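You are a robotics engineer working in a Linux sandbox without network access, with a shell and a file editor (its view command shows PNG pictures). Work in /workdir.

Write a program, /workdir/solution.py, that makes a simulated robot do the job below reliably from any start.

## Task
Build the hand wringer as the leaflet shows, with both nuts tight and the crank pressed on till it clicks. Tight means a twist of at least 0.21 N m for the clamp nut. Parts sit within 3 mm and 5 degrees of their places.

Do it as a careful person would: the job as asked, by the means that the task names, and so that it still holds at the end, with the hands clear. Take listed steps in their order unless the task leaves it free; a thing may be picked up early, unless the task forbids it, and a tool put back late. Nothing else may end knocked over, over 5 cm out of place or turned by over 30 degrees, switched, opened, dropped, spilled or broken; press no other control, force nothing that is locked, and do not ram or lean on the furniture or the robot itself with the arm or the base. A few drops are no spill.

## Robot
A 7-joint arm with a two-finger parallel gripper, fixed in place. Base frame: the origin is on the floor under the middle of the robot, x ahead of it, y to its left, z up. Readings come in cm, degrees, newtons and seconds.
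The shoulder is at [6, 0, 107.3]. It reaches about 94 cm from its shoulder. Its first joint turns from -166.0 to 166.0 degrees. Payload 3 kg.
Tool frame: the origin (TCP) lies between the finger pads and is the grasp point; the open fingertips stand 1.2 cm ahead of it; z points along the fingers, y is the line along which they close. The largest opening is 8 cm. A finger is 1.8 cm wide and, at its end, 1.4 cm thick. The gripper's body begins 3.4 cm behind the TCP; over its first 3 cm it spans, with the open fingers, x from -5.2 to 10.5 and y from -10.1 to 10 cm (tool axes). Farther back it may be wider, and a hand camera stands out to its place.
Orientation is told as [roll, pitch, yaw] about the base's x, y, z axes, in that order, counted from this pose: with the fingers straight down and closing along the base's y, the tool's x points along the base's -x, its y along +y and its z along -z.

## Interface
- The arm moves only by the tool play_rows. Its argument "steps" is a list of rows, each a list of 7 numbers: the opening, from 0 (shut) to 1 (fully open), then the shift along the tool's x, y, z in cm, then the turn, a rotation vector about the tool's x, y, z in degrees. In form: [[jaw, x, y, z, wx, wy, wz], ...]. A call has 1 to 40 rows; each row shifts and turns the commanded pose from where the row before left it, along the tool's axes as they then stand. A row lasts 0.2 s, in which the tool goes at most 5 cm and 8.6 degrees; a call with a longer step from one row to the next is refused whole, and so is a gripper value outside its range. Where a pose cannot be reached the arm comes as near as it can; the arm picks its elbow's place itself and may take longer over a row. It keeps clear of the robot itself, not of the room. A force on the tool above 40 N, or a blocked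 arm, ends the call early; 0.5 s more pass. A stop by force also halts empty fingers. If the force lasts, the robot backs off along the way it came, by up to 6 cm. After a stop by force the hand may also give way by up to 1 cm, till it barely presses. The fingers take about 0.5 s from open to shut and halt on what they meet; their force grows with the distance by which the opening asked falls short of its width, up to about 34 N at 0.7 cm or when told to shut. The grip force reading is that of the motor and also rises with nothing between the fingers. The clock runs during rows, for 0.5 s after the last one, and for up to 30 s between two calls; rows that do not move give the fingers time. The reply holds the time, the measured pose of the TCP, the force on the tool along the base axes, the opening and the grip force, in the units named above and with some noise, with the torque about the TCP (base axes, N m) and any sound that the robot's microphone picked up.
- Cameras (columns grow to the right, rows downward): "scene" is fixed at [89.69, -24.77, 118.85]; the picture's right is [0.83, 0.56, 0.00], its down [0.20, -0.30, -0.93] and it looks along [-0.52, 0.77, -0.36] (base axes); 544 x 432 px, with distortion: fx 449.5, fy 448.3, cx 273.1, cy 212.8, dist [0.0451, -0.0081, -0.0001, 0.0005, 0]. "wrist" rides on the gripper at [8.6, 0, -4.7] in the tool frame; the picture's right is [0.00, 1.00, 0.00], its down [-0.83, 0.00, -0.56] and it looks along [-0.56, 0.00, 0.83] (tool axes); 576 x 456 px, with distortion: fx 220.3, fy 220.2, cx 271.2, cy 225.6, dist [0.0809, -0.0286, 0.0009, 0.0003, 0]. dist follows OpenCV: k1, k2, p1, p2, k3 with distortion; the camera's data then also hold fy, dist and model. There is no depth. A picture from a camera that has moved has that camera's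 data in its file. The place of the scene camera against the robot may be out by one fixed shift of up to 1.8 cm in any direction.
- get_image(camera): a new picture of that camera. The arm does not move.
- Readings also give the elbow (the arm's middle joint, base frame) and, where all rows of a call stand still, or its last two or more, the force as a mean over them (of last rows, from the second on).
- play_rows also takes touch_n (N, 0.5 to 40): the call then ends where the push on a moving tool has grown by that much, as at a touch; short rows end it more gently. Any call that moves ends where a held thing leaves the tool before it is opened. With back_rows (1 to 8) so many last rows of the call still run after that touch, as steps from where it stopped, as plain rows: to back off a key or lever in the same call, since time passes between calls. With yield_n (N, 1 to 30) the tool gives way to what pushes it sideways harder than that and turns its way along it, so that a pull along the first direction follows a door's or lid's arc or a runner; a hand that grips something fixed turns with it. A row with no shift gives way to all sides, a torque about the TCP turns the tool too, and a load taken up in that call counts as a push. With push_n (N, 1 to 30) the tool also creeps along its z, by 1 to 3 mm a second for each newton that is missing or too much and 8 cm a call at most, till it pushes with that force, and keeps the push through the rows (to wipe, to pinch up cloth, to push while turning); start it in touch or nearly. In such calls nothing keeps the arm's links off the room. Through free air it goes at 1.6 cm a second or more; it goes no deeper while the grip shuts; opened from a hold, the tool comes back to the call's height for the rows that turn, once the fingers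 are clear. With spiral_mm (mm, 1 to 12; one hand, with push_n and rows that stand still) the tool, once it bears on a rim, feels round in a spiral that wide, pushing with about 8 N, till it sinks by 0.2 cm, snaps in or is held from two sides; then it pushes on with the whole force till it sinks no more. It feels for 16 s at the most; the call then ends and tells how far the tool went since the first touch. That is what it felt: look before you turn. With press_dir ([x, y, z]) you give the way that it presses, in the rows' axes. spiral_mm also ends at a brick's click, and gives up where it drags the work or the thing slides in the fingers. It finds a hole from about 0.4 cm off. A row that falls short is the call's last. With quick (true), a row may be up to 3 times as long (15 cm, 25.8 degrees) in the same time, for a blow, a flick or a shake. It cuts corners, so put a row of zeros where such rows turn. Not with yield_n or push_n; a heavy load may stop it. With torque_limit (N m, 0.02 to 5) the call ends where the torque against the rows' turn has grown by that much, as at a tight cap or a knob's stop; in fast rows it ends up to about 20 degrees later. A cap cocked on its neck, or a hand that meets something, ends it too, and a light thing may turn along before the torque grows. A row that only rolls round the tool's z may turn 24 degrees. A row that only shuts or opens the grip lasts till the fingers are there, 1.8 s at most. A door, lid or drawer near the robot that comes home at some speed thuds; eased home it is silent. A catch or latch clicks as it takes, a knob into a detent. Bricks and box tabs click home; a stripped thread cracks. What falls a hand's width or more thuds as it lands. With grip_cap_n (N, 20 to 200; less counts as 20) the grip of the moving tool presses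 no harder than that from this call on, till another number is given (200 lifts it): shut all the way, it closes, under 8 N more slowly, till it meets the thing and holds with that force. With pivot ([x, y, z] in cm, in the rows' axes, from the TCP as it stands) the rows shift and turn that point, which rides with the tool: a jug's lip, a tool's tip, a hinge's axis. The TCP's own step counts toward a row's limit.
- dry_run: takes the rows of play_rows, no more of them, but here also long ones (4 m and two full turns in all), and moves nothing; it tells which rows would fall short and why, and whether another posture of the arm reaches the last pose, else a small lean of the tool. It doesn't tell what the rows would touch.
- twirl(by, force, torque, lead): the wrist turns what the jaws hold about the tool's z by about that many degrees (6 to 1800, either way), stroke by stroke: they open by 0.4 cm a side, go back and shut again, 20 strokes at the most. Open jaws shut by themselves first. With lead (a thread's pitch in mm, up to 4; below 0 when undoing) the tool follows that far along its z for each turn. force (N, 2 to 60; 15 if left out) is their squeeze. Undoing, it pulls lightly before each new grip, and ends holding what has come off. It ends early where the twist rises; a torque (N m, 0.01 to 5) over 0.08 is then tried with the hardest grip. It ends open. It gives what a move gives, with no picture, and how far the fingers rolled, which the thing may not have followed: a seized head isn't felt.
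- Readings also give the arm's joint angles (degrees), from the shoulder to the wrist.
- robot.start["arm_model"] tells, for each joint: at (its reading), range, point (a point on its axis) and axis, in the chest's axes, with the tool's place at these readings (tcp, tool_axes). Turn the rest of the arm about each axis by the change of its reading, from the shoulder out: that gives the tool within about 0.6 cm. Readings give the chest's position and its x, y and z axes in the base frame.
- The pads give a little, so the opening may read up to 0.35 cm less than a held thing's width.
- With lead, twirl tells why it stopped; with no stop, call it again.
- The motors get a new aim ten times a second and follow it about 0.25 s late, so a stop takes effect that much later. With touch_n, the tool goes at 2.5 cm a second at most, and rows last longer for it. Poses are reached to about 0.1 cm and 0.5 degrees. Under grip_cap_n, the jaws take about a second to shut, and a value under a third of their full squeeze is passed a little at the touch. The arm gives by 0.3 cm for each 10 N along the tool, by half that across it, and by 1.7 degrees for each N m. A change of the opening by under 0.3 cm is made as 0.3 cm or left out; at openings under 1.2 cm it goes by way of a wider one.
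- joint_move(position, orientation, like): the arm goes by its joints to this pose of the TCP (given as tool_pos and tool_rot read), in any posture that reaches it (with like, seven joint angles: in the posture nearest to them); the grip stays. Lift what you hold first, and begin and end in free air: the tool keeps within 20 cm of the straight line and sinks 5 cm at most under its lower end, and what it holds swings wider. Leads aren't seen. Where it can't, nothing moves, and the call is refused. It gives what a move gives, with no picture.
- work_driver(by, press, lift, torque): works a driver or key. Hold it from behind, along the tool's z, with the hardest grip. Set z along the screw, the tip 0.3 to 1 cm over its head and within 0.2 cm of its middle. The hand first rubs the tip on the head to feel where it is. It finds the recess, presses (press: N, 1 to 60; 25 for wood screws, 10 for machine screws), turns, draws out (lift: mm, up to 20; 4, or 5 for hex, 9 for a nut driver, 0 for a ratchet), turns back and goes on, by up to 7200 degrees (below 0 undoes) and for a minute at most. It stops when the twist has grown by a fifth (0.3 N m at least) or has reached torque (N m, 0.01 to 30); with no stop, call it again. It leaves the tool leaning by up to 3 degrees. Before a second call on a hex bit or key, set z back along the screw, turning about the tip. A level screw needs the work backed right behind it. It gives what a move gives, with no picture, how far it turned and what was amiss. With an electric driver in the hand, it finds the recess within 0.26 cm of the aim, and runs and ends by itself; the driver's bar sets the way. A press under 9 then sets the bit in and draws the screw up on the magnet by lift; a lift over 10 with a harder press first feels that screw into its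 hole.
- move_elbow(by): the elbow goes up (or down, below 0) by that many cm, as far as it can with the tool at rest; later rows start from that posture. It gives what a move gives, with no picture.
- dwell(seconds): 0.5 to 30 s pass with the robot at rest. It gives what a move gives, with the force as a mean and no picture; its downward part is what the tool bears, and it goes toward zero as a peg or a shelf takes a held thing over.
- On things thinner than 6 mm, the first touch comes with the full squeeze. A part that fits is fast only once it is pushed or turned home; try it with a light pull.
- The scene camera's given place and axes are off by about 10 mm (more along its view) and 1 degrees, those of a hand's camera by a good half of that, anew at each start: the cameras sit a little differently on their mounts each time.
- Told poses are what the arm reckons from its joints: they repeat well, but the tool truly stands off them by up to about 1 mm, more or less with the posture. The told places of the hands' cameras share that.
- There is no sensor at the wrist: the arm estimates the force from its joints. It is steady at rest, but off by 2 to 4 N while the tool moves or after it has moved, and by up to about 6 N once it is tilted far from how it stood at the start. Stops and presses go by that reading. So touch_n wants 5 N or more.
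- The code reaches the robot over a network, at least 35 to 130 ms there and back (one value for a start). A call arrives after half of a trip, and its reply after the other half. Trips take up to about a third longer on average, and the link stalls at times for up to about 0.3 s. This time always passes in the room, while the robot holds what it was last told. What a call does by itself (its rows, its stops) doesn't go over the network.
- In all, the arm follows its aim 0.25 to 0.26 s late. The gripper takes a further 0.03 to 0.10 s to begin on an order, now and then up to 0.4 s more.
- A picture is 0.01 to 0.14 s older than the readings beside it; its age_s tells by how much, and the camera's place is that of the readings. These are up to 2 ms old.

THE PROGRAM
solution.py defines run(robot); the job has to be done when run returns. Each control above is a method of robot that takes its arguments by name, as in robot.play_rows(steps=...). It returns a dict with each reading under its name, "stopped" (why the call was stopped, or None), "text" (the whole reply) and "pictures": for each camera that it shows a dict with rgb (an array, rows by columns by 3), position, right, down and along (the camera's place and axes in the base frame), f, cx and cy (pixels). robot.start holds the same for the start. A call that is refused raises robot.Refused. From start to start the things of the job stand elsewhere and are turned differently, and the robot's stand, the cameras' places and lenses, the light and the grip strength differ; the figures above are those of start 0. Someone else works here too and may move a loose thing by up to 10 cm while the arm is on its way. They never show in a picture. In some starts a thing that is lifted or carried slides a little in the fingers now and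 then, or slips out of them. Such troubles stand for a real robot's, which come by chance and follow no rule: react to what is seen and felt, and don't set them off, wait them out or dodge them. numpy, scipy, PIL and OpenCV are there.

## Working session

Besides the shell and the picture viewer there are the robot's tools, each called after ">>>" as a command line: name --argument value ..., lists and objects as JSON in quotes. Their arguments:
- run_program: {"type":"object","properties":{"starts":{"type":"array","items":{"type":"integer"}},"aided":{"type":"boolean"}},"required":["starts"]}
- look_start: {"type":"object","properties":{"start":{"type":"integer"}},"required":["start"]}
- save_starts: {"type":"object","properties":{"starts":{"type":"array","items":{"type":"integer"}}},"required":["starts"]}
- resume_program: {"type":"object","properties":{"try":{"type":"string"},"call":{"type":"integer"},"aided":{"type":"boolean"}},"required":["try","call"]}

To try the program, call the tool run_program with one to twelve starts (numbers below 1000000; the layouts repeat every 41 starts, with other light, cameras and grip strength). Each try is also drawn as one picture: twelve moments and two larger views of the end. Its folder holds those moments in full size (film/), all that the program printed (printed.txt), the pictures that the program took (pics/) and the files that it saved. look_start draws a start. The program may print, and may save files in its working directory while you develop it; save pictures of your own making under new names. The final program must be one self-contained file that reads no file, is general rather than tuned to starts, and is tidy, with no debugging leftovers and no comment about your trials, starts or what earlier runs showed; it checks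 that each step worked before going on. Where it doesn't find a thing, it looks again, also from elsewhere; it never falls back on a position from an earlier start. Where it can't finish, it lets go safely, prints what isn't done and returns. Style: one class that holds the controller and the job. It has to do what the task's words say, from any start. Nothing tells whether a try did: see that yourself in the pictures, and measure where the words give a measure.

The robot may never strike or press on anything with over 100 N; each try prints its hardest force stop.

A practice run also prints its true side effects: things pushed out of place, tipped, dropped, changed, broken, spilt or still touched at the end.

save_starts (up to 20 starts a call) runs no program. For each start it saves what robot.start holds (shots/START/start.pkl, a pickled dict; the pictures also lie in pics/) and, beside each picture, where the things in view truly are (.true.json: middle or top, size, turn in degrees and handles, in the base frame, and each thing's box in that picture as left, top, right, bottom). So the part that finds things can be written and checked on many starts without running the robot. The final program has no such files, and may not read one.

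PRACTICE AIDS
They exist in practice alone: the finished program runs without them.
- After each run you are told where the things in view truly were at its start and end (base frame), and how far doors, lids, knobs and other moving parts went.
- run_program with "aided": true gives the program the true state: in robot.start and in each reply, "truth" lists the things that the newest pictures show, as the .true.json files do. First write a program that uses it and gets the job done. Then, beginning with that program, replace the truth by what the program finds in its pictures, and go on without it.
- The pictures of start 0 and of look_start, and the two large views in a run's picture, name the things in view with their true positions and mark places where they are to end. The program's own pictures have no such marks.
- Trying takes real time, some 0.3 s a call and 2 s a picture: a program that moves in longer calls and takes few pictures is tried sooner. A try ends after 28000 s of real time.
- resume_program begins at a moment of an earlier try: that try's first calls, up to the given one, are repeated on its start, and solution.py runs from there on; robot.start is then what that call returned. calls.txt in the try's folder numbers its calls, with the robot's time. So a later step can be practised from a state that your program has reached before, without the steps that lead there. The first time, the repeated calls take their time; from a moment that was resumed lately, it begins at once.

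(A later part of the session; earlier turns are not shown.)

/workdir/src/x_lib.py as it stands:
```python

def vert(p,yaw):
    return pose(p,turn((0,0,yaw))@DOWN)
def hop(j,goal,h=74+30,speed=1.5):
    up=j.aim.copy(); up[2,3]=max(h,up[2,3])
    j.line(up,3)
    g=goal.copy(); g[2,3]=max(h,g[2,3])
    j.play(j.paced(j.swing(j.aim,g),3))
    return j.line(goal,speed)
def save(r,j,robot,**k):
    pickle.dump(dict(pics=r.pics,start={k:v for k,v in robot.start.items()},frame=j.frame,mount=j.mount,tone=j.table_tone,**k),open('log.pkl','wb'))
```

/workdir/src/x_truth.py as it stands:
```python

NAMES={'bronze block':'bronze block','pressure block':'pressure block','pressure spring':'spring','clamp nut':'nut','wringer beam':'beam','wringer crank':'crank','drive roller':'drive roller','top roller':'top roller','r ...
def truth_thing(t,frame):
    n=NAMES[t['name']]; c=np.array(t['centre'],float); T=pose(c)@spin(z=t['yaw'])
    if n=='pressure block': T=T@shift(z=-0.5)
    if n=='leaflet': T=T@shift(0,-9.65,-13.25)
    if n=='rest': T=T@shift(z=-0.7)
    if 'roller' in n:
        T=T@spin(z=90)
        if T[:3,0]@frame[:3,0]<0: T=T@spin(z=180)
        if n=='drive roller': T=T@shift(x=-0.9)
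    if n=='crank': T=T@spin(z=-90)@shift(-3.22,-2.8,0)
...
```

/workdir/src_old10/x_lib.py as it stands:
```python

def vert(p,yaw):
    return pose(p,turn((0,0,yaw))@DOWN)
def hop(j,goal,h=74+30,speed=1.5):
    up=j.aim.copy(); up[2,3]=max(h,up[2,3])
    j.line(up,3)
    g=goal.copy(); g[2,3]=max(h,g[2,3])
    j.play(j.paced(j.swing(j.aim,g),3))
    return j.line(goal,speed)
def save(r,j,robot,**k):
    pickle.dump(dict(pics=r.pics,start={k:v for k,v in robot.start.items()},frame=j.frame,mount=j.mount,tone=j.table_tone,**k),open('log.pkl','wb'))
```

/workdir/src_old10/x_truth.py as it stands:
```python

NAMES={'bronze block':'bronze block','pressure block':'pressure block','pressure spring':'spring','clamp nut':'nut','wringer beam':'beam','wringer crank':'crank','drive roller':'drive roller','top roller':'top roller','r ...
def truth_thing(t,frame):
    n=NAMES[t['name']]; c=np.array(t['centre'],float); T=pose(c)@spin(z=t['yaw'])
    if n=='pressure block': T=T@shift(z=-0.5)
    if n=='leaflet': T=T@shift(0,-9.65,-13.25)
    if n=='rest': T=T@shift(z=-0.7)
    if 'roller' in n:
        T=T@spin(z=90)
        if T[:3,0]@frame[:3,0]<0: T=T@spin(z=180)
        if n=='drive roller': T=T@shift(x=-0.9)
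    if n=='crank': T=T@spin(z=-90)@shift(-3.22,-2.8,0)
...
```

```bash
cd /workdir; cat src/p6_job.py
```

```text
    # ------------------------------------------------------------ handling a part

    def lower(self, goal):
        """Goes down to the goal, minding for anything in the way."""
        for force in (6, 8):
            if not self.feel(goal, 0.5, force) or apart(self.tool, goal)[0] < 0.35:
                return
        raise RuntimeError("something is in the way")

    def back_off(self):
        if self.way_back is not None:
            self.line(self.way_back)
            self.way_back = None

    def let_go(self, opening):
        self.held.pose, self.held = self.tool @ self.in_hand, None
        self.set_jaw(opening)
        self.back_off()

    def take(self, part, grip):
        """Looks at the part from close by, grips it and lifts it."""
        self.jaw, views = grip.jaw, []
        if SIZES[part.name] > 9:
            across = min((bearing(k * part.pose[:3, 1]) for k in SIDES),
                         key=lambda way: abs(wrap(way - bearing(part.pose[:3, 3] - self.shoulder) - 20)))
            views = [view for view in [self.look_from_above(part.pose[:3, 3], across, 75, 24)] if view]
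        self.travel(shift(*HOVER) @ grip.tool, grip.joints, grip.tool)
        view, others = self.look(), self.solids_besides(part)
        self.notice_changes(view)
        T, quality = self.settle(part.name, part.pose, [view], others, 0.3)
        clear = quality > KINDS[part.name].close and apart(T, part.pose)[0] < 0.8
        if not (part.seen and (clear or part.inspected)):
            part.seen = False
            raise RuntimeError("the part is not where it lay")
        if not clear:
            T = part.pose
        elif views:
            T = self.settle(part.name, T, views + [view], others, 0.3)[0]
        tool, part.pose = T @ inverse(part.pose) @ grip.tool, T
        distance, angle = apart(tool, grip.tool)
        if distance > 0.45 or angle > 6:
            raise RuntimeError("the part lies otherwise than planned for")
        self.way_back = shift(*HOVER) @ tool
        part.failed_grips.append(tool)
        self.line(shift(z=4) @ tool, 1.0)
        self.lower(tool)
        self.set_jaw(0)
        if abs(self.width + 0.08 - grip.width) > 0.3:
            self.set_jaw(grip.jaw)
            part.seen = False
            raise RuntimeError("the grip missed")
        self.held, self.in_hand, part.inspected, part.failed_grips = part, grip.in_hand, False, []
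        self.back_off()
        self.check_hold()

    def check_hold(self):
        """Sees how the part sits between the fingers now. The crank can also roll on its round handle."""
        if self.width < 0.25:
            raise RuntimeError("the part slipped out")
        view = self.look()
        T = view.tool @ self.in_hand
        wobble, lead = ((5, 3, 0.5), 0.05) if self.held.name == "crank" else ((1, 4, 0.5), 0.15)
        slid, turned = (self.fit(placed(T, SHAPES[self.held.name]), view.tool, [view], (0.3, 0.06, 0.3, *angles),
                                 (14, 9, 5, 3), self.solids_besides(self.held))
                        for angles in ((0.3, 0.3, 0.3), wobble))
        motion, quality = turned if turned[1] > slid[1] + lead else slid
        distance, angle = apart(motion @ T, T)
        if quality > 0.45 and max(distance, angle / 20) > KINDS[self.held.name].slid:
            self.in_hand = inverse(view.tool) @ motion @ T

    def carry(self, plan, width):
        """Brings the held part to where `plan` wants it, planning anew if it slides."""
        for _ in range(3):
            self.map_room()
            put = plan(self.in_hand, width)
            if not put:
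                break
            self.travel(put.before, put.joints, put.release)
            self.check_hold()
            regrip = put.in_hand @ inverse(self.in_hand)
            distance, angle = apart(regrip, np.eye(4))
            if distance < 0.35 and angle < 4:
                put.before, put.release = put.before @ regrip, put.release @ regrip
                return put
        raise RuntimeError("the part sits badly in the fingers")

    def set_down(self, plan, width):
        """Puts the held part on the table."""
        put = self.carry(plan, width)
        self.way_back = put.before
        self.line(shift(z=1.5) @ put.release, 1.0)
        self.feel(shift(z=0.03) @ put.release, 0.2, 6)
        part = self.held
        self.let_go(width + 1)
        part.pose = put.goal

    def insert(self, put, way):
        """Slides the held part toward its seat. Where it meets a rim, it tries next to where it got deepest."""
        kind = KINDS[self.held.name]
        across = np.array([np.cross(self.frame[:3, 1], way), self.frame[:3, 1]])
        deeper = 0.25 if kind.entered < 0.5 else 0
        untried, tried = list(SEARCH), []

        def short():
            return (put.goal - self.tool @ self.in_hand)[:3, 3] @ way

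        def doubt(offset):
            best = min((left for _, left in tried), default=0)
            lessons = (min(0.3, np.linalg.norm(offset - other)) * max(-1, 1 - 16 * (left - best))
                       for other, left in tried)
            return np.linalg.norm(offset) + sum(lessons)

        self.line(put.before, 0.5)
        while untried:
            offset = untried.pop(np.argmin([doubt(offset) for offset in untried]))
            goal = shift(*(offset @ across + deeper * way)) @ put.release
            self.line(shift(*(way * ((self.aim - goal)[:3, 3] @ way))) @ goal, 0.3)
            for force in (6, 10, 15):
                if not self.feel(goal, 0.15, force) or short() < kind.entered:
                    return
                if short() > kind.mouth - 0.35:
                    break
            tried.append((offset, short()))
            self.line(shift(*(-0.4 * way)) @ self.aim, 0.3)
        raise RuntimeError("the part does not go in")

    def seat(self, plan, width, side):
        """Brings the held part to its place and makes it fast there."""
        part, put = self.held, self.carry(plan, width)
        self.way_back, self.clicked = put.before, False
        way = unit((put.release - put.before)[:3, 3])
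        self.insert(put, way)
        if part.name == "nut":
            self.tighten(put.goal)
        elif part.name == "crank":
            self.press_home(put.release, way)
        self.let_go(width + 0.8)
        if not self.confirm(part, put.goal, side):
            raise RuntimeError("the part is not in its place")

    def tighten(self, seat):
        """Spins the nut down till the twist stops it, and tries that once more. If it jams early, it comes off."""
        stops, turned = 0, 0
        for by, twist in TWIRLS:
            self.sync(self.robot.twirl(by=120 if stops else by, force=15, torque=twist, lead=PITCH))
            stops += "rose to the torque" in self.reply["text"]
            turned += by
            upright = spin(z=bearing(self.tool[:3, 1]) - 90) @ pose(axes=DOWN)
            self.jaw, self.way_back = self.width, shift(*seat[:3, 3] + (0, 0, 5)) @ upright
            self.line(shift(*seat[:3, 3] + (0, 0, 0.85)) @ upright, 0.3)
            if stops == 2 or stops and turned < 2000:
                break
        if not stops or turned < 2000:
            self.unscrew()
            raise RuntimeError("the nut does not get tight")

    def unscrew(self):
        """Takes the nut off its stud and keeps hold of it; if that fails, the nut counts as lost."""
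        for _ in range(4):
            self.sync(self.robot.twirl(by=-1080, force=40, lead=-PITCH))
            self.way_back = shift(z=4.5) @ self.aim
            if abs(self.width - NUT_WIDTH) < 0.3:
                self.jaw = 0
                return
        self.held.seen, self.held = False, None
        self.set_jaw(NUT_WIDTH + 1.5)

    def press_home(self, release, way):
        """Pushes the crank on, harder each time, till it clicks."""
        for force in (8, 14, 20, 26, 32):
            if self.clicked:
                break
            self.feel(shift(*(2 * way)) @ release, 0.1, force)
        self.line(blend(self.tool, release, 0.5), 0.2)
        if not self.clicked:
            raise RuntimeError("the crank does not click")

    def shows(self, part, side):
        """Checks, from one side after another if need be, whether the part is at its pose."""
        spot = apply(inverse(self.frame), part.pose[:3, 3])
        for view in chain([self.look()], self.views_round((spot, k * 55 * side, 62, 24) for k in (1, -1, 0))):
            alike = painted(view, shape_of(part), self.solids_besides(part))
            if len(alike) > 60 and alike.mean() > KINDS[part.name].alike:
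                return True
        return False

    def confirm(self, part, seat, side):
        """Counts the part as fitted if it shows in its seat, and as lost if not."""
        part.pose, part.loose, part.seen = seat, False, True
        if not self.shows(part, side):
            part.loose, part.seen = True, False
        return part.seen

    def recover(self):
        """Gets the hand free and empty after something went wrong."""
        if self.held and self.width < 0.25:
            self.held.pose, self.held.seen, self.held = self.tool, False, None
        self.back_off()
        if self.held:
            part, width = self.held, self.width + 0.08
            self.check_hold()
            twin = max(KINDS[part.name].twins, key=lambda way: (self.tool @ self.in_hand @ way)[2, 2])
            self.in_hand = self.in_hand @ twin
            plans = self.ways_down(part)
            self.set_down(lambda *hold: next(filter(None, (plan(*hold) for plan in plans)), None), width)
            part.seen = False

    # ------------------------------------------------------------ the job

    def find_lost(self, name):
        """Looks for the lost parts of that name, and for others that it has not looked for in vain before."""
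        for wanted in (name, None, None):
            lost = [t for t in self.things if not t.seen and (t.name == wanted or not t.missed)]
            self.search(lost)
            for part in lost:
                part.missed = not part.seen

    def persist(self, name, action, tries=16):
        """Repeats the action till it tells that it is through, clearing up after each failure."""
        setbacks, failed = [], False
        for _ in range(tries):
            try:
                if failed:
                    self.recover()
                failed = False
                self.find_lost(name)
                if action():
                    return
            except self.troubles as trouble:
                print(f"{name}: {trouble}")
                failed = True
                setbacks.append(str(trouble))
                if setbacks[-5:].count(setbacks[-1]) == 5:
                    break
        raise RuntimeError(f"gave up on the {name}")

    def move_aside(self, part):
        """Carries the part to an open spot; tells whether there was a way to."""
        grip = self.plan_move(part, self.grips(part)) or self.plan_move(part, self.rough_grips(part))
        if grip:
            part.moves += 1
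            self.take(part, grip)
            self.set_down(grip.plan, grip.width)
            self.awkward = [t for t in self.awkward if t is not part]
        return bool(grip)

    def shove(self, part):
        """Pushes a small part along the table, out of its corner; tells whether there was a way to."""
        plan = SIZES[part.name] < 3 and part.moves < 6 and self.plan_shove(part)
        if plan:
            stroke, joints = plan
            part.moves, self.jaw = part.moves + 1, 8.0
            self.travel(shift(*HOVER) @ stroke.start, joints, stroke.start)
            self.way_back = shift(*HOVER) @ stroke.start
            self.lower(stroke.start)
            self.way_back, part.seen = None, False
            self.feel(stroke.end, 0.4, 8)
            part.pose = self.aim @ inverse(stroke.start) @ part.pose
            self.rise()
        return bool(plan)

    def look_ahead(self):
        """Notes the parts that the growing wringer would put out of the hand's reach."""
        real, self.things = self.things, [copy(t) for t in self.things]
        for name, side in STEPS:
            part, original = next((t, r) for t, r in zip(self.things, real) if t.name == name and t.loose)
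            if part.seen and not (self.plan_fitting(part, side) or self.plan_move(part, self.grips(part))):
                self.awkward.append(original)
            part.pose, part.loose, part.seen = self.seat_of(name, side), False, True
        self.things = real

    def try_step(self, name, side):
        """Fits one part, or else moves something that has to be moved first; tells whether it is fitted."""
        if any(self.move_aside(part) or self.shove(part) for part in self.awkward if part.loose and part.seen):
            return False
        lost = [t for t in self.things if t.name == name and not t.seen and name not in ("nut", "crank")]
        if lost and self.confirm(lost[0], self.seat_of(name, side), side):
            return True
        loose = sorted((t for t in self.things if t.loose and t.seen), key=lambda t: t.moves)
        parts = [t for t in loose if t.name == name]
        for part in parts:
            grip = self.plan_fitting(part, side)
            if grip:
                self.take(part, grip)
                self.seat(grip.plan, grip.width, side)
                return True
        near = [t for t in loose if t.name != name and any(apart(t.pose, p.pose)[0] < 14 for p in parts)]
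        if not any(chain(map(self.move_aside, parts + [t for t in near if not t.moves]), map(self.shove, parts))):
            for part in parts:
                part.seen, part.failed_grips = False, []
            raise RuntimeError("no way to take it" if parts else "not found")
        return False

    def hang_crank(self):
        """Nudges the crank's handle round with the shut fingers; tells whether it then hangs as in the leaflet."""
        crank = next(t for t in self.things if t.name == "crank")
        side = np.sign(crank.pose[:3, 1] @ self.frame[:3, 1])
        arc = [(5.6 * np.cos(a) + 2.44 * np.sin(a), DRIVE_Z - 5.6 * np.sin(a) + 2.4 * np.cos(a))
               for a in np.radians(np.arange(0, 91, 5))]
        tips = [(5.6, DRIVE_Z + 5), *arc, (3.6, 3), (4.5, 9)]
        self.jaw = 0
        for tilt in (25, 32, 18):
            stance = spin(y=tilt) @ spin(z=180) @ pose(axes=DOWN)
            path = [self.frame @ shift(17.6, side * y, z) @ stance for y, z in tips]
            self.map_room(without=crank)
            reached = self.reach(path[0], 0, (0, 0, 1))
            if reached and self.trace(reached[0], path, 0) is not None:
                self.travel(path[0], reached[0])
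                self.way_back = path[0]
                stopped = self.play(self.paced(path, 0.4), touch_n=12)
                if stopped:
                    raise RuntimeError(stopped)
                self.way_back = None
                level, crank.pose = crank.pose, self.seat_of("crank", 1) @ spin(x=-90)
                if self.shows(crank, 1):
                    return True
                crank.pose = level
        return False

    def let_go_here(self):
        """The last resort: lowers what the hand still holds till it touches something, and opens."""
        if self.held:
            self.feel(shift(z=self.table - self.aim[2, 3]) @ self.aim, 0.5, 6)
            self.let_go(self.width + 1)

    def build(self):
        todo = list(STEPS)
        try:
            self.take_stock()
            self.look_ahead()
            while todo:
                self.persist(todo[0][0], partial(self.try_step, *todo[0]))
                todo.pop(0)
            self.persist("crank's last turn", self.hang_crank, 2)
            print("The wringer is built.")
        except self.troubles as trouble:
            print(f"Stopped: {trouble}. Not fitted: {', '.join(name for name, _ in todo) or 'nothing'}.")
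        finally:
            for step in (self.recover, self.let_go_here, self.rise):
                with suppress(*self.troubles):
                    step()


def run(robot):
    WringerJob(robot).build()
```

```bash
cd /workdir; cat mk.sh; cat x_lib.py; cat x_truth.py; cat e_job.py; ls src
```

```text
#!/bin/bash
cd /workdir/src; cat p*.py dev.py "$@" > ../solution.py; cat p*.py > ../core.py; python3 -m py_compile ../solution.py
dev.py
e_1.py
e_10.py
e_11.py
e_12.py
e_13.py
e_14.py
e_2.py
e_3.py
e_4.py
e_5.py
e_6.py
e_7.py
e_8.py
e_9.py
e_drop.py
e_job.py
e_survey.py
e_unscrew.py
p0_geometry.py
p1_models.py
p2_pictures.py
p3_arm.py
p4_seeing.py
p5_grasps.py
p6_job.py
x_lib.py
x_s3.py
x_truth.pycat: x_lib.py: No such file or directory
cat: x_truth.py: No such file or directory
cat: e_job.py: No such file or directory
```

```bash
cd /workdir; cat src/dev.py src/x_lib.py src/x_truth.py src/e_job.py; cat src/p4_seeing.py
```

```text
import pickle, time
class Logged:
    def __init__(s, robot):
        s._r=robot; s.start=robot.start; s.Refused=robot.Refused; s.pics=[]; s.n=0; s.last=robot.start; s.verbose=False; s.tag=''
    def __getattr__(s,name):
        f=getattr(s._r,name)
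        def call(**kw):
            r=f(**kw); s.n+=1
            if name=='get_image':
                s.pics.append(dict(n=s.n,cam=kw['camera'],pictures={k:dict(v) for k,v in r['pictures'].items()},width=s.last['width'],truth=r.get('truth'),name=s.tag))
            elif 'tool_pos' in r:
                s.last=r
                extra=[l for l in r['text'].split('\n') if not l.startswith(('hardest press','stops so far')) and l.split(':')[0] not in ('clock','tool_pos','tool_rot','ft_force','wrist_torque','width','grip_force','joint angles','elbow','mean force','chest position','chest axes',"joints allow a turn about the tool's z of")]
                extra=[l for l in extra if 'as much as was asked' not in l]
                if s.verbose or extra:
                    print('  #%d %s'%(s.n,name),{k:(len(v) if k=='steps' else v) for k,v in kw.items()},'t',r['clock'],'p',r['tool_pos'],r['tool_rot'],'F',r['ft_force'],'M',r['wrist_torque'],'w',r['width'],r['grip_force'],'q',[round(q) for q in r['joint angles']],*extra,r.get('heard',''))
            return r
        return call
def six(T): return np.r_[T[:3,3],turn_of(T)].round(3)
np.set_printoptions(suppress=True,linewidth=160)

def vert(p,yaw):
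    return pose(p,turn((0,0,yaw))@DOWN)
def hop(j,goal,h=74+30,speed=1.5):
    up=j.aim.copy(); up[2,3]=max(h,up[2,3])
    j.line(up,3)
    g=goal.copy(); g[2,3]=max(h,g[2,3])
    j.play(j.paced(j.swing(j.aim,g),3))
    return j.line(goal,speed)
def save(r,j,robot,**k):
    pickle.dump(dict(pics=r.pics,start={k:v for k,v in robot.start.items()},frame=j.frame,mount=j.mount,tone=j.table_tone,**k),open('log.pkl','wb'))

NAMES={'bronze block':'bronze block','pressure block':'pressure block','pressure spring':'spring','clamp nut':'nut','wringer beam':'beam','wringer crank':'crank','drive roller':'drive roller','top roller':'top roller','roller rest':'rest','wringer leaflet':'leaflet'}
def truth_thing(t,frame):
    n=NAMES[t['name']]; c=np.array(t['centre'],float); T=pose(c)@spin(z=t['yaw'])
    if n=='pressure block': T=T@shift(z=-0.5)
    if n=='leaflet': T=T@shift(0,-9.65,-13.25)
    if n=='rest': T=T@shift(z=-0.7)
    if 'roller' in n:
        T=T@spin(z=90)
        if T[:3,0]@frame[:3,0]<0: T=T@spin(z=180)
        if n=='drive roller': T=T@shift(x=-0.9)
    if n=='crank': T=T@spin(z=-90)@shift(-3.22,-2.8,0)
    return SimpleNamespace(name=n,pose=T,loose=n in KINDS,seen=True,inspected=False,missed=False,moves=0,failed_grips=[])

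import os, json, traceback, sys
class Dev(WringerJob):
    """logs estimates beside the truth; never feeds the truth to the job"""
    def say(s,*a): print('[%d %.0f]'%(s.robot.n,s.reply['clock']),*a)
    def true(s,name,p):
        ts=[t for t in (s.robot.pics[-1]['truth'] or []) if NAMES.get(t['name'])==name]
        return min(ts,key=lambda t:np.linalg.norm(np.array(t['centre'])-p),default=None)
    def err(s,name,T,axes=None):
        t=s.true(name,T[:3,3])
        if not t: return '-'
        c=T@shift(*{'pressure block':(0,0,.5),'drive roller':(.9,0,0),'crank':(3.35,2.8,0)}.get(name,(0,0,0)))
        A=s.frame if axes is None else axes
        return '%s tilt%s'%(((np.array(t['centre'])-c[:3,3])@A[:3,:3]).round(2),t['tilt'])
    def look(s,camera='wrist'):
        s.robot.tag=[f.name for f in traceback.extract_stack()[-5:-1]]
        v=super().look(camera)
        s.robot.pics[-1].update(things=[copy(t) for t in s.things],held=s.held and s.held.name,in_hand=s.in_hand)
        return v
    def fit(s,solids,anchor,views,sigma,reaches,others=()):
        m,q=super().fit(solids,anchor,views,sigma,reaches,others)
        st=[f.name for f in traceback.extract_stack()[-4:-1]]
        if st[-1] in ('check_hold','seat','confirm') or st[-2:]==['take','settle']:
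            s.say('  fit',st[-1],len(views),six(inverse(anchor)@m@anchor).round(2),'q%.2f'%q)
        return m,q
    def take(s,part,grip):
        s.say('take',part.name,apply(inverse(s.frame),part.pose[:3,3]).round(1),'lean %.0f w %.1f jaw %.1f q3 %.0f'%(lean(grip.tool),grip.width,grip.jaw,grip.joints[2]),grip.plan.func.__name__,'cpu %.0f'%time.process_time())
        super().take(part,grip)
    def plan_shove(s,part):
        r=super().plan_shove(part); F=inverse(s.frame)
        s.say('shove',part.name,apply(F,part.pose[:3,3]).round(1),r and ('rating %.2f'%r[0].rating,r[0].settings.round(1),(apply(F,r[0].end[:3,3])-apply(F,r[0].start[:3,3])).round(1)),'cpu %.0f'%time.process_time())
        return r
    def check_hold(s):
        super().check_hold(); s.say('  hold w',s.width,'truth-est (tool)',s.err(s.held.name,s.tool@s.in_hand,s.tool))
    def feel(s,goal,speed=0.3,force=6):
        t=super().feel(goal,speed,force)
        if t: s.say('  touch',force,'at',apply(inverse(s.frame),(s.tool@s.in_hand if s.held else s.tool)[:3,3]).round(2),'F',(np.array(s.reply['ft_force'])@s.frame[:3,:3]).round(1))
        return t
    def shows(s,part,side):
        global painted
        keep=painted
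        def painted(*a):
            r=keep(*a); s.say('  painted',len(r),'%.2f'%(r.mean() if len(r) else -1)); return r
        try: return super().shows(part,side)
        finally: painted=keep; s.say('  seated truth-seat',s.err(part.name,part.pose))
    def inspect(s,part,T):
        s.say('inspect',part.name,apply(inverse(s.frame),T[:3,3]).round(1),'tilt %.0f'%np.degrees(np.arccos(T[2,2])))
        super().inspect(part,T)
        s.say('   ->',part.seen,apply(inverse(s.frame),part.pose[:3,3]).round(2),'tilt %.0f'%np.degrees(np.arccos(np.clip(part.pose[2,2],-1,1))),'truth-est',s.err(part.name,part.pose))
    def pose_at(s,name,middle,views):
        T=super().pose_at(name,middle,views)
        s.robot.pics[-1]['inspect']=(name,middle,len(views),T)
        s.say('   pose_at views',len(views)); return T
    def take_stock(s):
        super().take_stock(); s.say('frame',six(s.frame),'mount',six(s.mount),'unseen',[t.name for t in s.things if not t.seen])
    def look_ahead(s):
        super().look_ahead(); s.say('awkward',[t.name for t in s.awkward],'cpu %.0f'%time.process_time())
    def persist(s,what,action,tries=16):
        s.states[s.robot.n+s.base]=pickle.dumps({k:getattr(s,k) for k in ('things','frame','mount','table','table_tone','ground','jaw','awkward','inspections')})
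        s.say('STEP',what,'call',s.robot.n+s.base)
        super().persist(what,action,tries)
def run(robot):
    global STEPS
    r=Logged(robot); j=Dev(r); j.states={}; j.base=0
    if robot.start['clock']>1:
        name,call=open('/workdir/resume.txt').read().split(); j.base=int(call)
        j.__dict__.update(pickle.loads(pickle.load(open('/workdir/runs/%s/log.pkl'%name,'rb'))['states'][int(call)]))
        for t in j.things: t.missed=False; t.failed_grips=[]
        STEPS=STEPS[sum(t.name in KINDS and not t.loose for t in j.things):]
        j.take_stock=j.look_ahead=lambda:None
    out=sys.stdout; sys.stdout=f=open('log.txt','w',buffering=1)
    try: j.build()
    except Exception: traceback.print_exc(file=f)
    finally:
        sys.stdout=out; f.close()
        for p in r.pics:
            for q in p['pictures'].values(): q['png']=cv2.imencode('.png',q.pop('rgb'))[1]
        save(r,j,robot,states=j.states)
        L=[l[:110] for l in open('log.txt').read().split('\n') if l and not l.startswith(('[','  #'))]
        print('\n'.join(L[-5:]))

    # ------------------------------------------------------------ seeing

    def view_of(self, picture, wrist):
        axes = Rotation.from_matrix(np.c_[picture["right"], picture["down"], picture["along"]])
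        told = pose(picture["position"], axes.as_matrix())
        view = SimpleNamespace(
            rgb=picture["rgb"].astype(np.float32), told=told, pose=told, masks={}, hand=[],
            focal=np.array([picture["f"], picture.get("fy", picture["f"])]),
            centre=np.array([picture["cx"], picture["cy"]]),
            dist=np.array(picture.get("dist", np.zeros(5)), float), table=self.table_tone)
        if wrist:
            view.tool, view.width, view.pose = told @ inverse(CAMERA), self.width, told @ self.mount
            view.hand = placed(view.tool, fingers(self.width) + PALM[:1])
        if not wrist or view.table is None:
            view.table = np.float32([0.06, 0.15, np.percentile(tones(view.rgb)[..., 2], 60)])
        return view

    def look(self, camera="wrist"):
        return self.view_of(self.robot.get_image(camera=camera)["pictures"][camera], camera == "wrist")

    @staticmethod
    def sight(target, heading, dip, distance):
        """The tool's pose from which the hand camera looks at the target."""
        camera = spin(z=heading) @ spin(y=dip) @ pose((-distance, 0, 0), [[0, 0, 1], [1, 0, 0], [0, 1, 0]])
        return pose(target) @ camera @ inverse(CAMERA)

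    def look_from(self, T):
        """A picture with the tool at that pose, or None if the arm does not get there."""
        joints = self.posture(T)
        self.map_room()
        if joints is None or self.arm_gap(joints, self.width) < 2 or not self.way_up(joints, T, self.width):
            return None
        self.travel(T, joints)
        return self.look()

    def look_from_above(self, target, heading, dip, distance):
        """A picture from as near there as the arm reaches, with the tool well over everything."""
        out = bearing(target - self.shoulder)
        places = (self.sight(target, heading + share * wrap(out - heading), dip - 30 * share, distance + 16 * share)
                  for share in np.linspace(0, 1, 8))
        return next(filter(None, (self.look_from(self.raised(T, self.table + 30, 0)) for T in places)), None)

    def close_views(self, target, size):
        """Up to three pictures of a spot from close by, from directions well apart in which little hides it."""
        solids, marks, places = self.solids_besides(), target + np.r_[np.eye(3)[:2], -np.eye(3)[:2]] * 1.2, []
        for heading, dip, distance in product(range(0, 360, 30), (45, 60, 75), size + np.array([15, 21, 29])):
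            T = self.sight(target, heading, dip, distance)
            eye = (T @ CAMERA)[:3, 3]
            hidden = np.mean(cast(solids, eye, unit(marks - eye))[1] < distance - 2.5)
            if T[2, 3] > self.table + 9 and hidden < 0.6:
                cost = distance / 8 + 4 * hidden + abs(self.polar(T)[5] - 20) / 200
                places.append(SimpleNamespace(tool=T, way=unit(target - eye), cost=cost))
        views = []
        while places and len(views) < 3:
            places.sort(key=lambda place: -place.cost)
            chosen = places.pop()
            view = self.look_from(chosen.tool)
            if view:
                views.append(view)
                for place in places:
                    place.cost += 8 * max(0, place.way @ chosen.way - 0.65)
        return views

    @staticmethod
    def fit(solids, anchor, views, sigma, reaches, others=()):
        """The motion that lays the solids' outline on the pictures' edges, and the share that then fits.

        `sigma` tells how far the solids may be off along and about the anchor's axes."""
        def motion(six):
            return anchor @ nudge(six) @ inverse(anchor)

        def misfit(six):
            return np.concatenate([((project(view, apply(motion(six), points)) - edges) * normals).sum(1)
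                                   for view, points, edges, normals, _ in seen])

        x = np.zeros(6)
        near = min(np.linalg.norm(view.pose[:3, 3] - anchor[:3, 3]) for view in views)
        slack = 0.7 + 0.06 * views[0].focal[0] / near
        for reach in reaches:
            matches = [match_outline(view, placed(motion(x), solids), others, reach) for view in views]
            seen = [(view, apply(inverse(motion(x)), m[0]), *m[1:]) for view, m in zip(views, matches)]
            x = solve(misfit, x, sigma, max(0.4 * slack, reach / 6))
        return motion(x), (np.abs(misfit(x)) < slack).sum() / (sum(m[-1] for m in matches) + 8)

    def spot_frame(self, view):
        """The frame's rough pose from the green in one picture, and how well that fits."""
        green = likeness(view, "green")
        marks = [(k * CHEEK, y, z) for k in SIDES for y in (-2.1, 2.1) for z in np.arange(3, 17, 1.5)]
        marks += [(x, y, 1) for x in np.arange(-12, 13, 2.0) for y in (-4.8, 4.8)]
        marks = np.array(marks)
        _, labels, stats, _ = cv2.connectedComponentsWithStats((green > 0.5).astype(np.uint8))
        best, best_score = None, 0
        for label in 1 + np.argsort(-stats[1:, cv2.CC_STAT_AREA])[:4]:
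            if stats[label, cv2.CC_STAT_AREA] < 150:
                break
            pixels = np.argwhere(labels == label)[::5, ::-1]
            guess = np.r_[np.median(on_level(view, pixels, self.table + 4), 0)[:2], 0]
            if not 20 < np.linalg.norm(guess[:2] - self.shoulder[:2]) < 110:
                continue
            for blur, span, gap, fan, angle in ((4, 16, 2, 90, 10), (2, 3, 0.75, 10, 2.5)):
                soft = cv2.GaussianBlur(green, (0, 0), blur)
                ticks = np.arange(-span, span + 0.1, gap)
                spots = np.array([(guess[0] + x, guess[1] + y, self.table) for x in ticks for y in ticks])
                yaws = guess[2] + np.arange(-fan, fan, angle)
                scores = np.array([np.sqrt(sample(soft, project(view, spots[:, None] + apply(spin(z=yaw), marks))))
                                   .mean(1) for yaw in yaws])
                i, j = np.unravel_index(scores.argmax(), scores.shape)
                guess = np.r_[spots[j, :2], yaws[i]]
            if scores.max() > best_score:
                away = bearing(guess[:2] - self.shoulder[:2])
                yaw = away + wrap(2 * (guess[2] + 90 - away)) / 2 - 90
                best, best_score = shift(guess[0], guess[1], self.table) @ spin(z=yaw), scores.max()
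        return best, best_score

    def find_frame(self):
        """Finds the frame with the hand camera; the scene camera tells where to look first."""
        self.line(self.raised(self.aim, self.table + 36, 0), 3)
        guess, score = self.spot_frame(self.view_of(self.robot.start["pictures"]["scene"], False))
        targets = [guess[:3, 3]] if score > 0.6 else []
        targets += [apply(shift(*self.shoulder[:2], self.table) @ spin(z=a), (60, 0, 0))
                    for a in (0, 40, 80, 120, -40, -80, -120)]
        for target in targets:
            for _ in range(2):
                view = self.look_from_above(target, bearing(target - self.shoulder), 68, 44)
                guess, score = self.spot_frame(view) if view else (None, 0)
                if score < 0.5:
                    break
                motion, quality = self.fit(placed(guess, SHAPES["frame"]), guess, [view],
                                           (3, 3, 1, 1, 1, 8), (10, 6, 4, 2))
                guess = motion @ guess
                if quality > 0.5:
                    self.frame = guess
                    ring = [(x, y, 0) for x in np.arange(-30, 31, 1.5) for y in np.arange(-18, 16, 1.5)]
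                    pixels = project(view, apply(guess, ring))
                    seen = sample(tones(view.rgb), pixels[in_picture(view, pixels)])
                    self.table_tone = view.table = np.median(seen[seen[:, 2] > np.median(seen[:, 2]) - 0.15], 0)
                    view.masks.clear()
                    return view
                target = guess[:3, 3]
        raise RuntimeError("the frame was not found")

    def calibrate(self, views):
        """Finds the frame's pose and how the hand camera really sits, from views all round."""
        start, x = self.frame, np.zeros(12)
        start = shift(*start[:2, 3], self.table) @ spin(z=bearing(start[:3, 0]))
        for reach in (12, 8, 5, 3, 2, 2):
            seen = []
            for view in views:
                view.pose = view.told @ nudge(x[6:])
                now = start @ nudge(x[:6])
                points, *rest = match_outline(view, placed(now, SHAPES["frame"]), (), reach)
                seen.append((view, apply(inverse(now), points), *rest))

            def misfit(z):
                frame, mount = start @ nudge(z[:6]), nudge(z[6:])
                return np.concatenate([
                    ((project(view, apply(frame, points), view.told @ mount) - edges) * normals).sum(1)
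                    for view, points, edges, normals, _ in seen])

            x = solve(misfit, x, (3, 3, 0.02, 0.01, 0.01, 5, 0.6, 0.6, 0.6, 1, 1, 1), max(0.35, reach / 6))
        self.frame, self.mount = start @ nudge(x[:6]), nudge(x[6:])
        self.table = self.frame[2, 3]
        for view in views:
            view.pose = view.told @ self.mount
        return (np.abs(misfit(x)) < 1).sum() / sum(s[-1] for s in seen)

    def views_round(self, plan):
        """Pictures from places that are given in the frame's axes, as far as the arm gets to them."""
        for spot, heading, dip, distance in plan:
            way = bearing(self.frame[:3, 1]) + heading
            view = self.look_from_above(apply(self.frame, spot), way, dip, distance)
            if view:
                yield view

    def solids_besides(self, part=None):
        return [s for t in self.things if t.seen and t is not part for s in shape_of(t)]

    def spot_leaflet(self, views):
        """The pose of the leaflet, which stands behind the frame."""
        rim = [(x, 0, 0, -1) for x in range(-20, 21, 4)] + [(21 * k, y, k, 0) for k in SIDES for y in range(2, 20, 3)]
        rim = np.array(rim, float)
        marks = [apply(spin(x=54), np.c_[rim[:, :2] + step * rim[:, 2:], 0 * rim[:, 0]]) for step in (-1.5, 1.5)]
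        poses = np.array([self.frame @ shift(x, y) @ spin(z=yaw) for x in range(-24, 25, 2)
                          for y in np.arange(7, 36, 1.5) for yaw in range(-32, 33, 4)])
        inner, outer = (apply_all(poses, points) for points in marks)
        scores = 0
        for view in views:
            soft = cv2.GaussianBlur(likeness(view, "paper") * ~covered(view, view.hand), (0, 0), 2)
            table = (1 - soft) * ~covered(view, view.hand)
            scores += (sample(soft, project(view, inner)) * sample(table, project(view, outer))).sum(1)
        best = poses[scores.argmax()]
        return self.fit(placed(best, SHAPES["leaflet"]), best, views, (3, 3, 0.01, 0.01, 0.01, 5),
                        (12, 8, 4), self.solids_besides())[0] @ best

    def settle(self, name, T, views, others, loose=1.0, level=True):
        """The pose of a part that lies about at T, and how well it fits the pictures."""
        anchor = pose(apply(T, SHAPES[name][0].pose[:3, 3]))
        sigma = (loose, loose, *((0.02, 0.05, 0.05) if level else (0.5, 12, 12)), 15 * loose)
        motion, quality = self.fit(placed(T, SHAPES[name]), anchor, views, sigma, (8, 5, 3, 3), others)
        T = motion @ T
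        if name == "beam":
            ways = [T, T @ spin(z=180)]
            T = min(ways, key=lambda way: self.brightness(views, apply(way, BEAM_HOLES)) + 0.7 * (way is not T))
        return T, quality

    @staticmethod
    def brightness(views, points):
        """How much brighter than the table the points look, summed over the pictures that show them."""
        shown = [(view, pixel) for view in views for pixel in project(view, points) if in_picture(view, pixel)]
        return sum(min(0, sample(likeness(view, "bright"), pixel)) for view, pixel in shown)

    def turned_ways(self, name, ways):
        """For each way of lying, its poses all round with the part's main solid over the origin."""
        middle = SHAPES[name][0].pose[:3, 3]
        ways = [shift(*-apply(way, middle)[:2], self.table) @ way for way in ways]
        return [np.array([spin(z=yaw) @ way for yaw in range(0, 360, 15)]) for way in ways]

    def match(self, name, seed, ways, span, views, others):
        """Poses of the part within `span` of the seed, each with how well it fits; the best first."""
        ticks, fits = np.linspace(-span, span, 5), []
        for way in self.turned_ways(name, ways):
            poses = np.array([seed @ shift(x, y) @ way for x in ticks for y in ticks])
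            scores = sum(filled(view, SHAPES[name], poses.reshape(-1, 4, 4)) for view in views).reshape(25, -1)
            best = scores.max(0).argmax()
            for k in (best, (best + (12 if SIZES[name] > 9 else 6)) % 24):
                fits.append(self.settle(name, poses[scores[:, k].argmax(), k], views, others))
        return sorted(fits, key=lambda fit: -fit[1])

    def spot(self, name, views, ways, anywhere=False):
        """The poses at which the pictures show a part of that name, the surest first."""
        main, others = SHAPES[name][0], self.solids_besides()
        known = [s for s in others if not anywhere or s.paint not in ("green", "rest", "tray")]
        length, poses = 2 * max(main.half.max(), 1.2), np.vstack(self.turned_ways(name, ways))
        seeds = []
        for view in views:
            for border in patches(view, main.paint, known):
                rim = on_level(view, border, poses[0, 2, 3])
                middle, sides, yaw = cv2.minAreaRect(rim[:, :2].astype(np.float32))
                if 0.5 * length < max(sides) < 1.3 * length + 3 and np.linalg.norm(middle - self.frame[:2, 3]) < 70:
                    seed = shift(*middle) @ spin(z=yaw)
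                    shares = sorted(filled(other, SHAPES[name], seed @ poses).max() for other in views)
                    seeds.append((np.mean(shares[-3:]), seed))
        found, tried = [], []
        for share, seed in sorted(seeds, key=lambda item: -item[0]):
            if share > 0.3 and len(tried) < 6 and all(apart(seed, other)[0] > 0.6 * length for other in tried):
                tried.append(seed)
                found.append(self.match(name, seed, ways, max(0.3, length / 16), views, others)[0])
        found.sort(key=lambda fit: -fit[1])
        return [fit for i, fit in enumerate(found) if all(apart(fit[0], T)[0] > 0.6 * length for T, _ in found[:i])]

    def find_parts(self, views, names):
        """Finds in the pictures the parts that stand as they were laid out."""
        for name in names:
            missing = [t for t in self.things if t.name == name and not t.seen]
            for part, (T, quality) in zip(missing, self.spot(name, views, RESTING[name][:1]) if missing else ()):
                part.pose, part.seen = T, quality > KINDS[name].sure

    def pose_at(self, name, middle, views):
        """The pose, flat or leaning, in which a part near that point best fits the pictures; None if none does."""
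        solids, others, kind = SHAPES[name], self.solids_besides(), KINDS[name]
        centre, paints = solids[0].pose[:3, 3], {s.paint for s in solids} - {"steel", "axis"}
        glimpses = [glimpse(view, middle, 1.1 * SIZES[name] + 2.2, paints, others) for view in views]
        self.map_room()

        def covering(T):
            return agreement(placed(T, solids), glimpses)

        def rated(T, quality=0, bonus=0):
            share = covering(T) - 0.5 * max(0, abs(self.gap(placed(T, solids)) - 0.1) - 0.25)
            return SimpleNamespace(pose=T, share=share, quality=quality, rating=2.5 * share + quality + bonus)

        def shaken(T, spread):
            anchor, steps = pose(apply(T, centre)), spread * np.repeat([1, 50 / SIZES[name]], 3)
            return anchor @ nudge(self.random.normal(0, steps)) @ inverse(anchor) @ T

        lying = self.match(name, shift(*middle[:2]), RESTING[name], 0.6, views, others)
        flat = foremost([rated(*fit, 0.15) for fit in lying], 3)
        faint = "cream" in paints
        if flat[0].quality > max(kind.close, kind.sure) and flat[0].share > (0.05 if faint else 0.5):
            return flat[0].pose
        if faint:
            return None
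        shifts = self.random.uniform((-2, -2, -0.3), (2, 2, 2), (150, 3))
        start = apply(max((shift(*way) @ flat[0].pose for way in shifts), key=covering), centre)
        tumbled = [rated(pose(start, R) @ shift(*-centre)) for R in Rotation.random(250, self.random).as_matrix()]
        pool = [rated(fit.pose) for fit in flat + foremost(tumbled, 7)]
        for spread in np.geomspace(0.5, 0.06, 90):
            pool = [foremost([fit, rated(shaken(fit.pose, spread))])[0] for fit in pool]
        leaning = [rated(*self.settle(name, fit.pose, views, others, 0.3, False)) for fit in foremost(pool, 6)]
        fit = foremost(flat + leaning)[0]
        return fit.pose if fit.quality > 0.6 * kind.sure and fit.share > 0.42 else None

    def inspect(self, part, T):
        """Looks at a place from close by and from several sides, to see whether and how the part lies there."""
        self.inspections.append((part.name, T))
        middle = apply(T, SHAPES[part.name][0].pose[:3, 3])
        views = self.close_views(middle, SIZES[part.name])
        for view in views:
            self.notice_changes(view)
        T = self.pose_at(part.name, middle, views) if len(views) > 1 else None
        if T is not None:
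            part.pose, part.seen, part.inspected = T, True, True

    def search(self, lost):
        """Looks for these parts over their last places, then all round. Places that misled it are passed over."""
        spots = [apply(inverse(self.frame), (*t.pose[:2, 3], self.table)) for t in lost[:2]]
        plan = [(spot, heading, 72, 30) for spot in spots for heading in (-35, 45)] + SURVEY + WIDER_SURVEY
        views, hints, earlier = [], [], len(self.inspections)

        def follow_up(least, count):
            for share, part, T in sorted(hints, key=lambda hint: -hint[0]):
                same = [i for i, (name, place) in enumerate(self.inspections)
                        if name == part.name and apart(T, place)[0] < 1 + SIZES[name] / 3]
                fresh = len(same) < 3 and max(same, default=-1) < earlier
                if fresh and not part.seen and share > least and len(self.inspections) < earlier + count:
                    self.inspect(part, T)
            return all(t.seen for t in lost)

        for view in self.views_round(plan if lost else []):
            views.append(view)
            hints += [(quality / KINDS[t.name].sure, t, T) for t in lost if not t.seen and len(views) > 1
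                      for T, quality in self.spot(t.name, views[-4:], RESTING[t.name], len(views) > 3)]
            if follow_up(0.75, 3 * len(lost)):
                return
        if not follow_up(0.3, 6 * len(lost)):
            self.inspections.clear()

    def take_stock(self):
        """Finds the frame, the leaflet and every part."""
        views = [self.find_frame(), *self.views_round(SURVEY)]
        if self.calibrate(views) < 0.6:
            raise RuntimeError("the frame could not be measured")
        self.things = [thing("frame", self.frame)]
        self.things.append(thing("leaflet", self.spot_leaflet(views)))
        self.things += [thing(name, self.frame, seen=False) for name, _ in STEPS]
        self.find_parts(views, ("top roller", "drive roller"))
        a, b = (t for t in self.things if t.name.endswith("roller"))
        if a.seen and b.seen and apart(a.pose, b.pose)[0] < 7:
            self.things.append(thing("rest", pose((*(a.pose + b.pose)[:2, 3] / 2, self.table), a.pose[:3, :3])))
        self.find_parts(views, RESTING)
        self.search([t for t in self.things if not t.seen])
        self.things.sort(key=lambda t: -t.pose[:3, 3] @ self.frame[:3, 0])
        self.map_room()
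        points = self.cloud.data[1:]
        self.ground = cv2.convexHull(points[points[:, 2] < self.table + 2.5, :2].astype(np.float32))

    def notice_changes(self, view):
        """Counts as lost each loose part that should be in the picture and is not."""
        for part in self.things:
            shown = in_picture(view, project(view, apply(part.pose, SKINS[part.name]))).mean() > 0.7
            if part.loose and part.seen and part is not self.held and shown and apart(part.pose, view.pose)[0] < 35:
                kind, others = KINDS[part.name], self.solids_besides(part)
                alike = painted(view, shape_of(part), others)
                if len(alike) > 100 and alike.mean() < 0.25 * kind.alike:
                    part.seen = self.settle(part.name, part.pose, [view], others, 0.3)[1] > 0.6 * kind.sure
```

View /workdir/runs/044_start211/film.png

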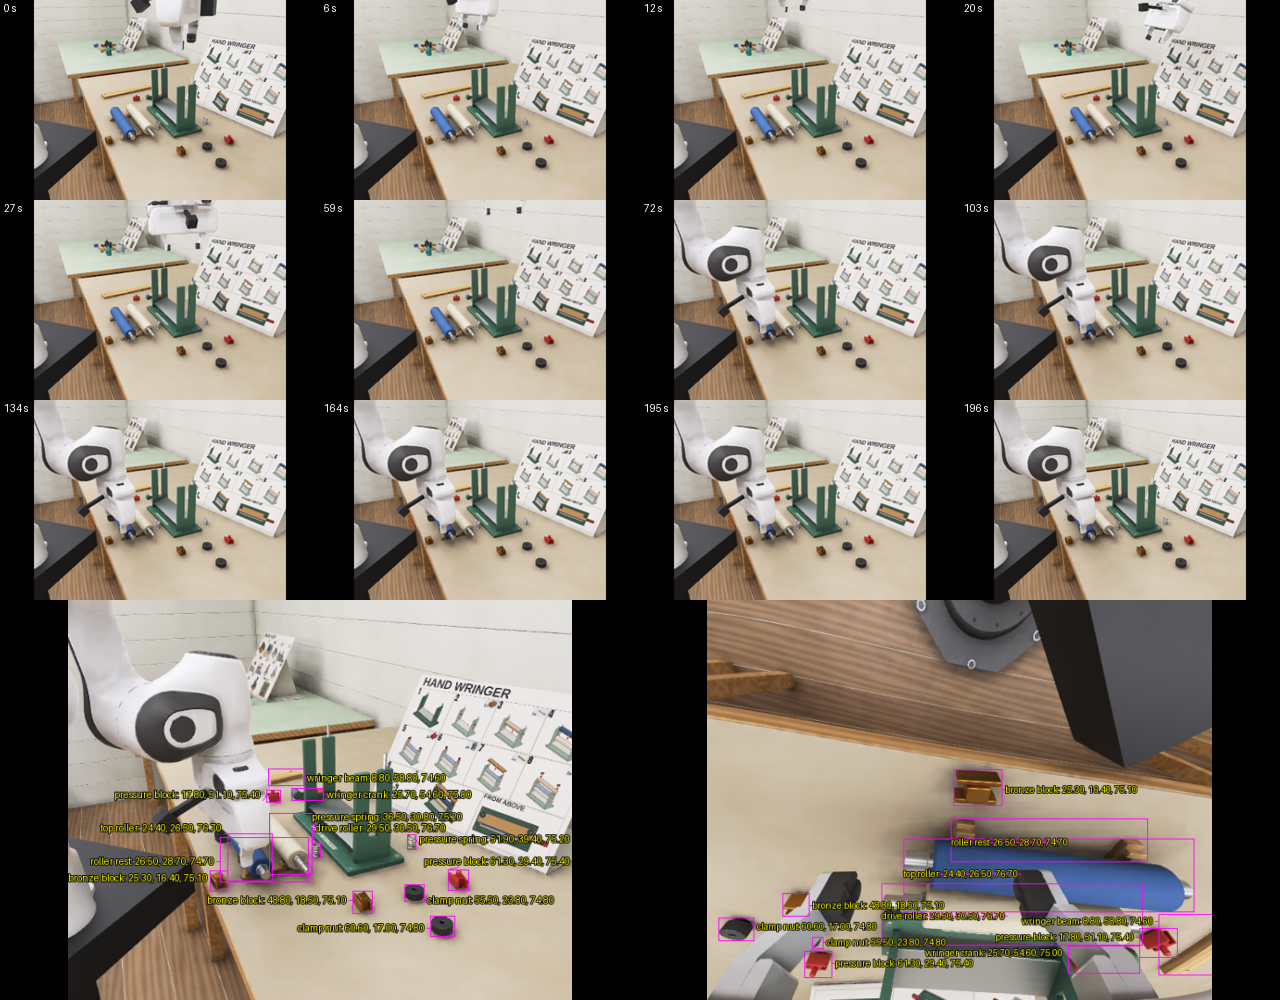

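```bash
cd /workdir; cp solution.py solution_final_e4b26.py; ./mk.sh x_lib.py x_truth.py e_job.py; sed -i 's/s.verbose=False/s.verbose=True/' solution.py; echo ok
```

```text
ok
```

>>> run_program --starts '[211]' --aided true

```text
start 211: the program ran to its end; ended at 196 s after 26 calls; force stops 0; side effects: none; picture: runs/045_start211/film.png
truly, at the start (base frame, cm): drive roller middle [29.5, 30.5, 76.7], turned -134.0 degrees; top roller middle [24.4, 26.5, 76.7], turned -134.0 degrees; bronze block middle [25.3, 16.4, 75.1], turned 50.0 degrees; pressure block middle [17.8, 51.1, 75.4], turned -61.0 degrees; pressure spring middle [51.9, 39.4, 75.2], turned -87.0 degrees; bronze block middle [48.8, 18.5, 75.1], turned -140.0 degrees; pressure block middle [61.3, 29.4, 75.4], turned 33.0 degrees; pressure spring middle [36.5, 30.8, 75.2], turned -112.0 degrees; wringer beam middle [8.8, 58.8, 74.6], turned 53.0 degrees; clamp nut middle [55.5, 23.8, 74.8], turned -80.0 degrees; clamp nut middle [60.6, 17.0, 74.8], turned -46.0 degrees; wringer crank middle [25.7, 54.6, 75.0], turned 43.0 degrees
truly, at the end (base frame, cm): drive roller middle [29.5, 30.5, 76.7], turned -134.0 degrees; top roller middle [24.4, 26.5, 76.7], turned -134.0 degrees; bronze block middle [25.3, 16.4, 75.1], turned 50.0 degrees; pressure block middle [17.8, 51.1, 75.4], turned -61.0 degrees; pressure spring middle [51.9, 39.4, 75.2], turned -87.0 degrees; bronze block middle [48.8, 18.5, 75.1], turned -140.0 degrees; pressure block middle [61.3, 29.4, 75.4], turned 33.0 degrees; pressure spring middle [36.5, 30.8, 75.2], turned -112.0 degrees; wringer beam middle [8.8, 58.8, 74.6], turned 53.0 degrees; clamp nut middle [55.5, 23.8, 74.8],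 turned -80.0 degrees; clamp nut middle [60.6, 17.0, 74.8], turned -46.0 degrees; wringer crank middle [25.7, 54.6, 75.0], turned 43.0 degrees; roller rest middle [26.5, 28.7, 74.7], turned -44.0 degrees
bronze block: the arm fell short
bronze block: the arm fell short
bronze block: the arm fell short
bronze block: the arm fell short
Stopped: gave up on the bronze block. Not fitted: bronze block, bronze block, drive roller, top roller, pressu
```

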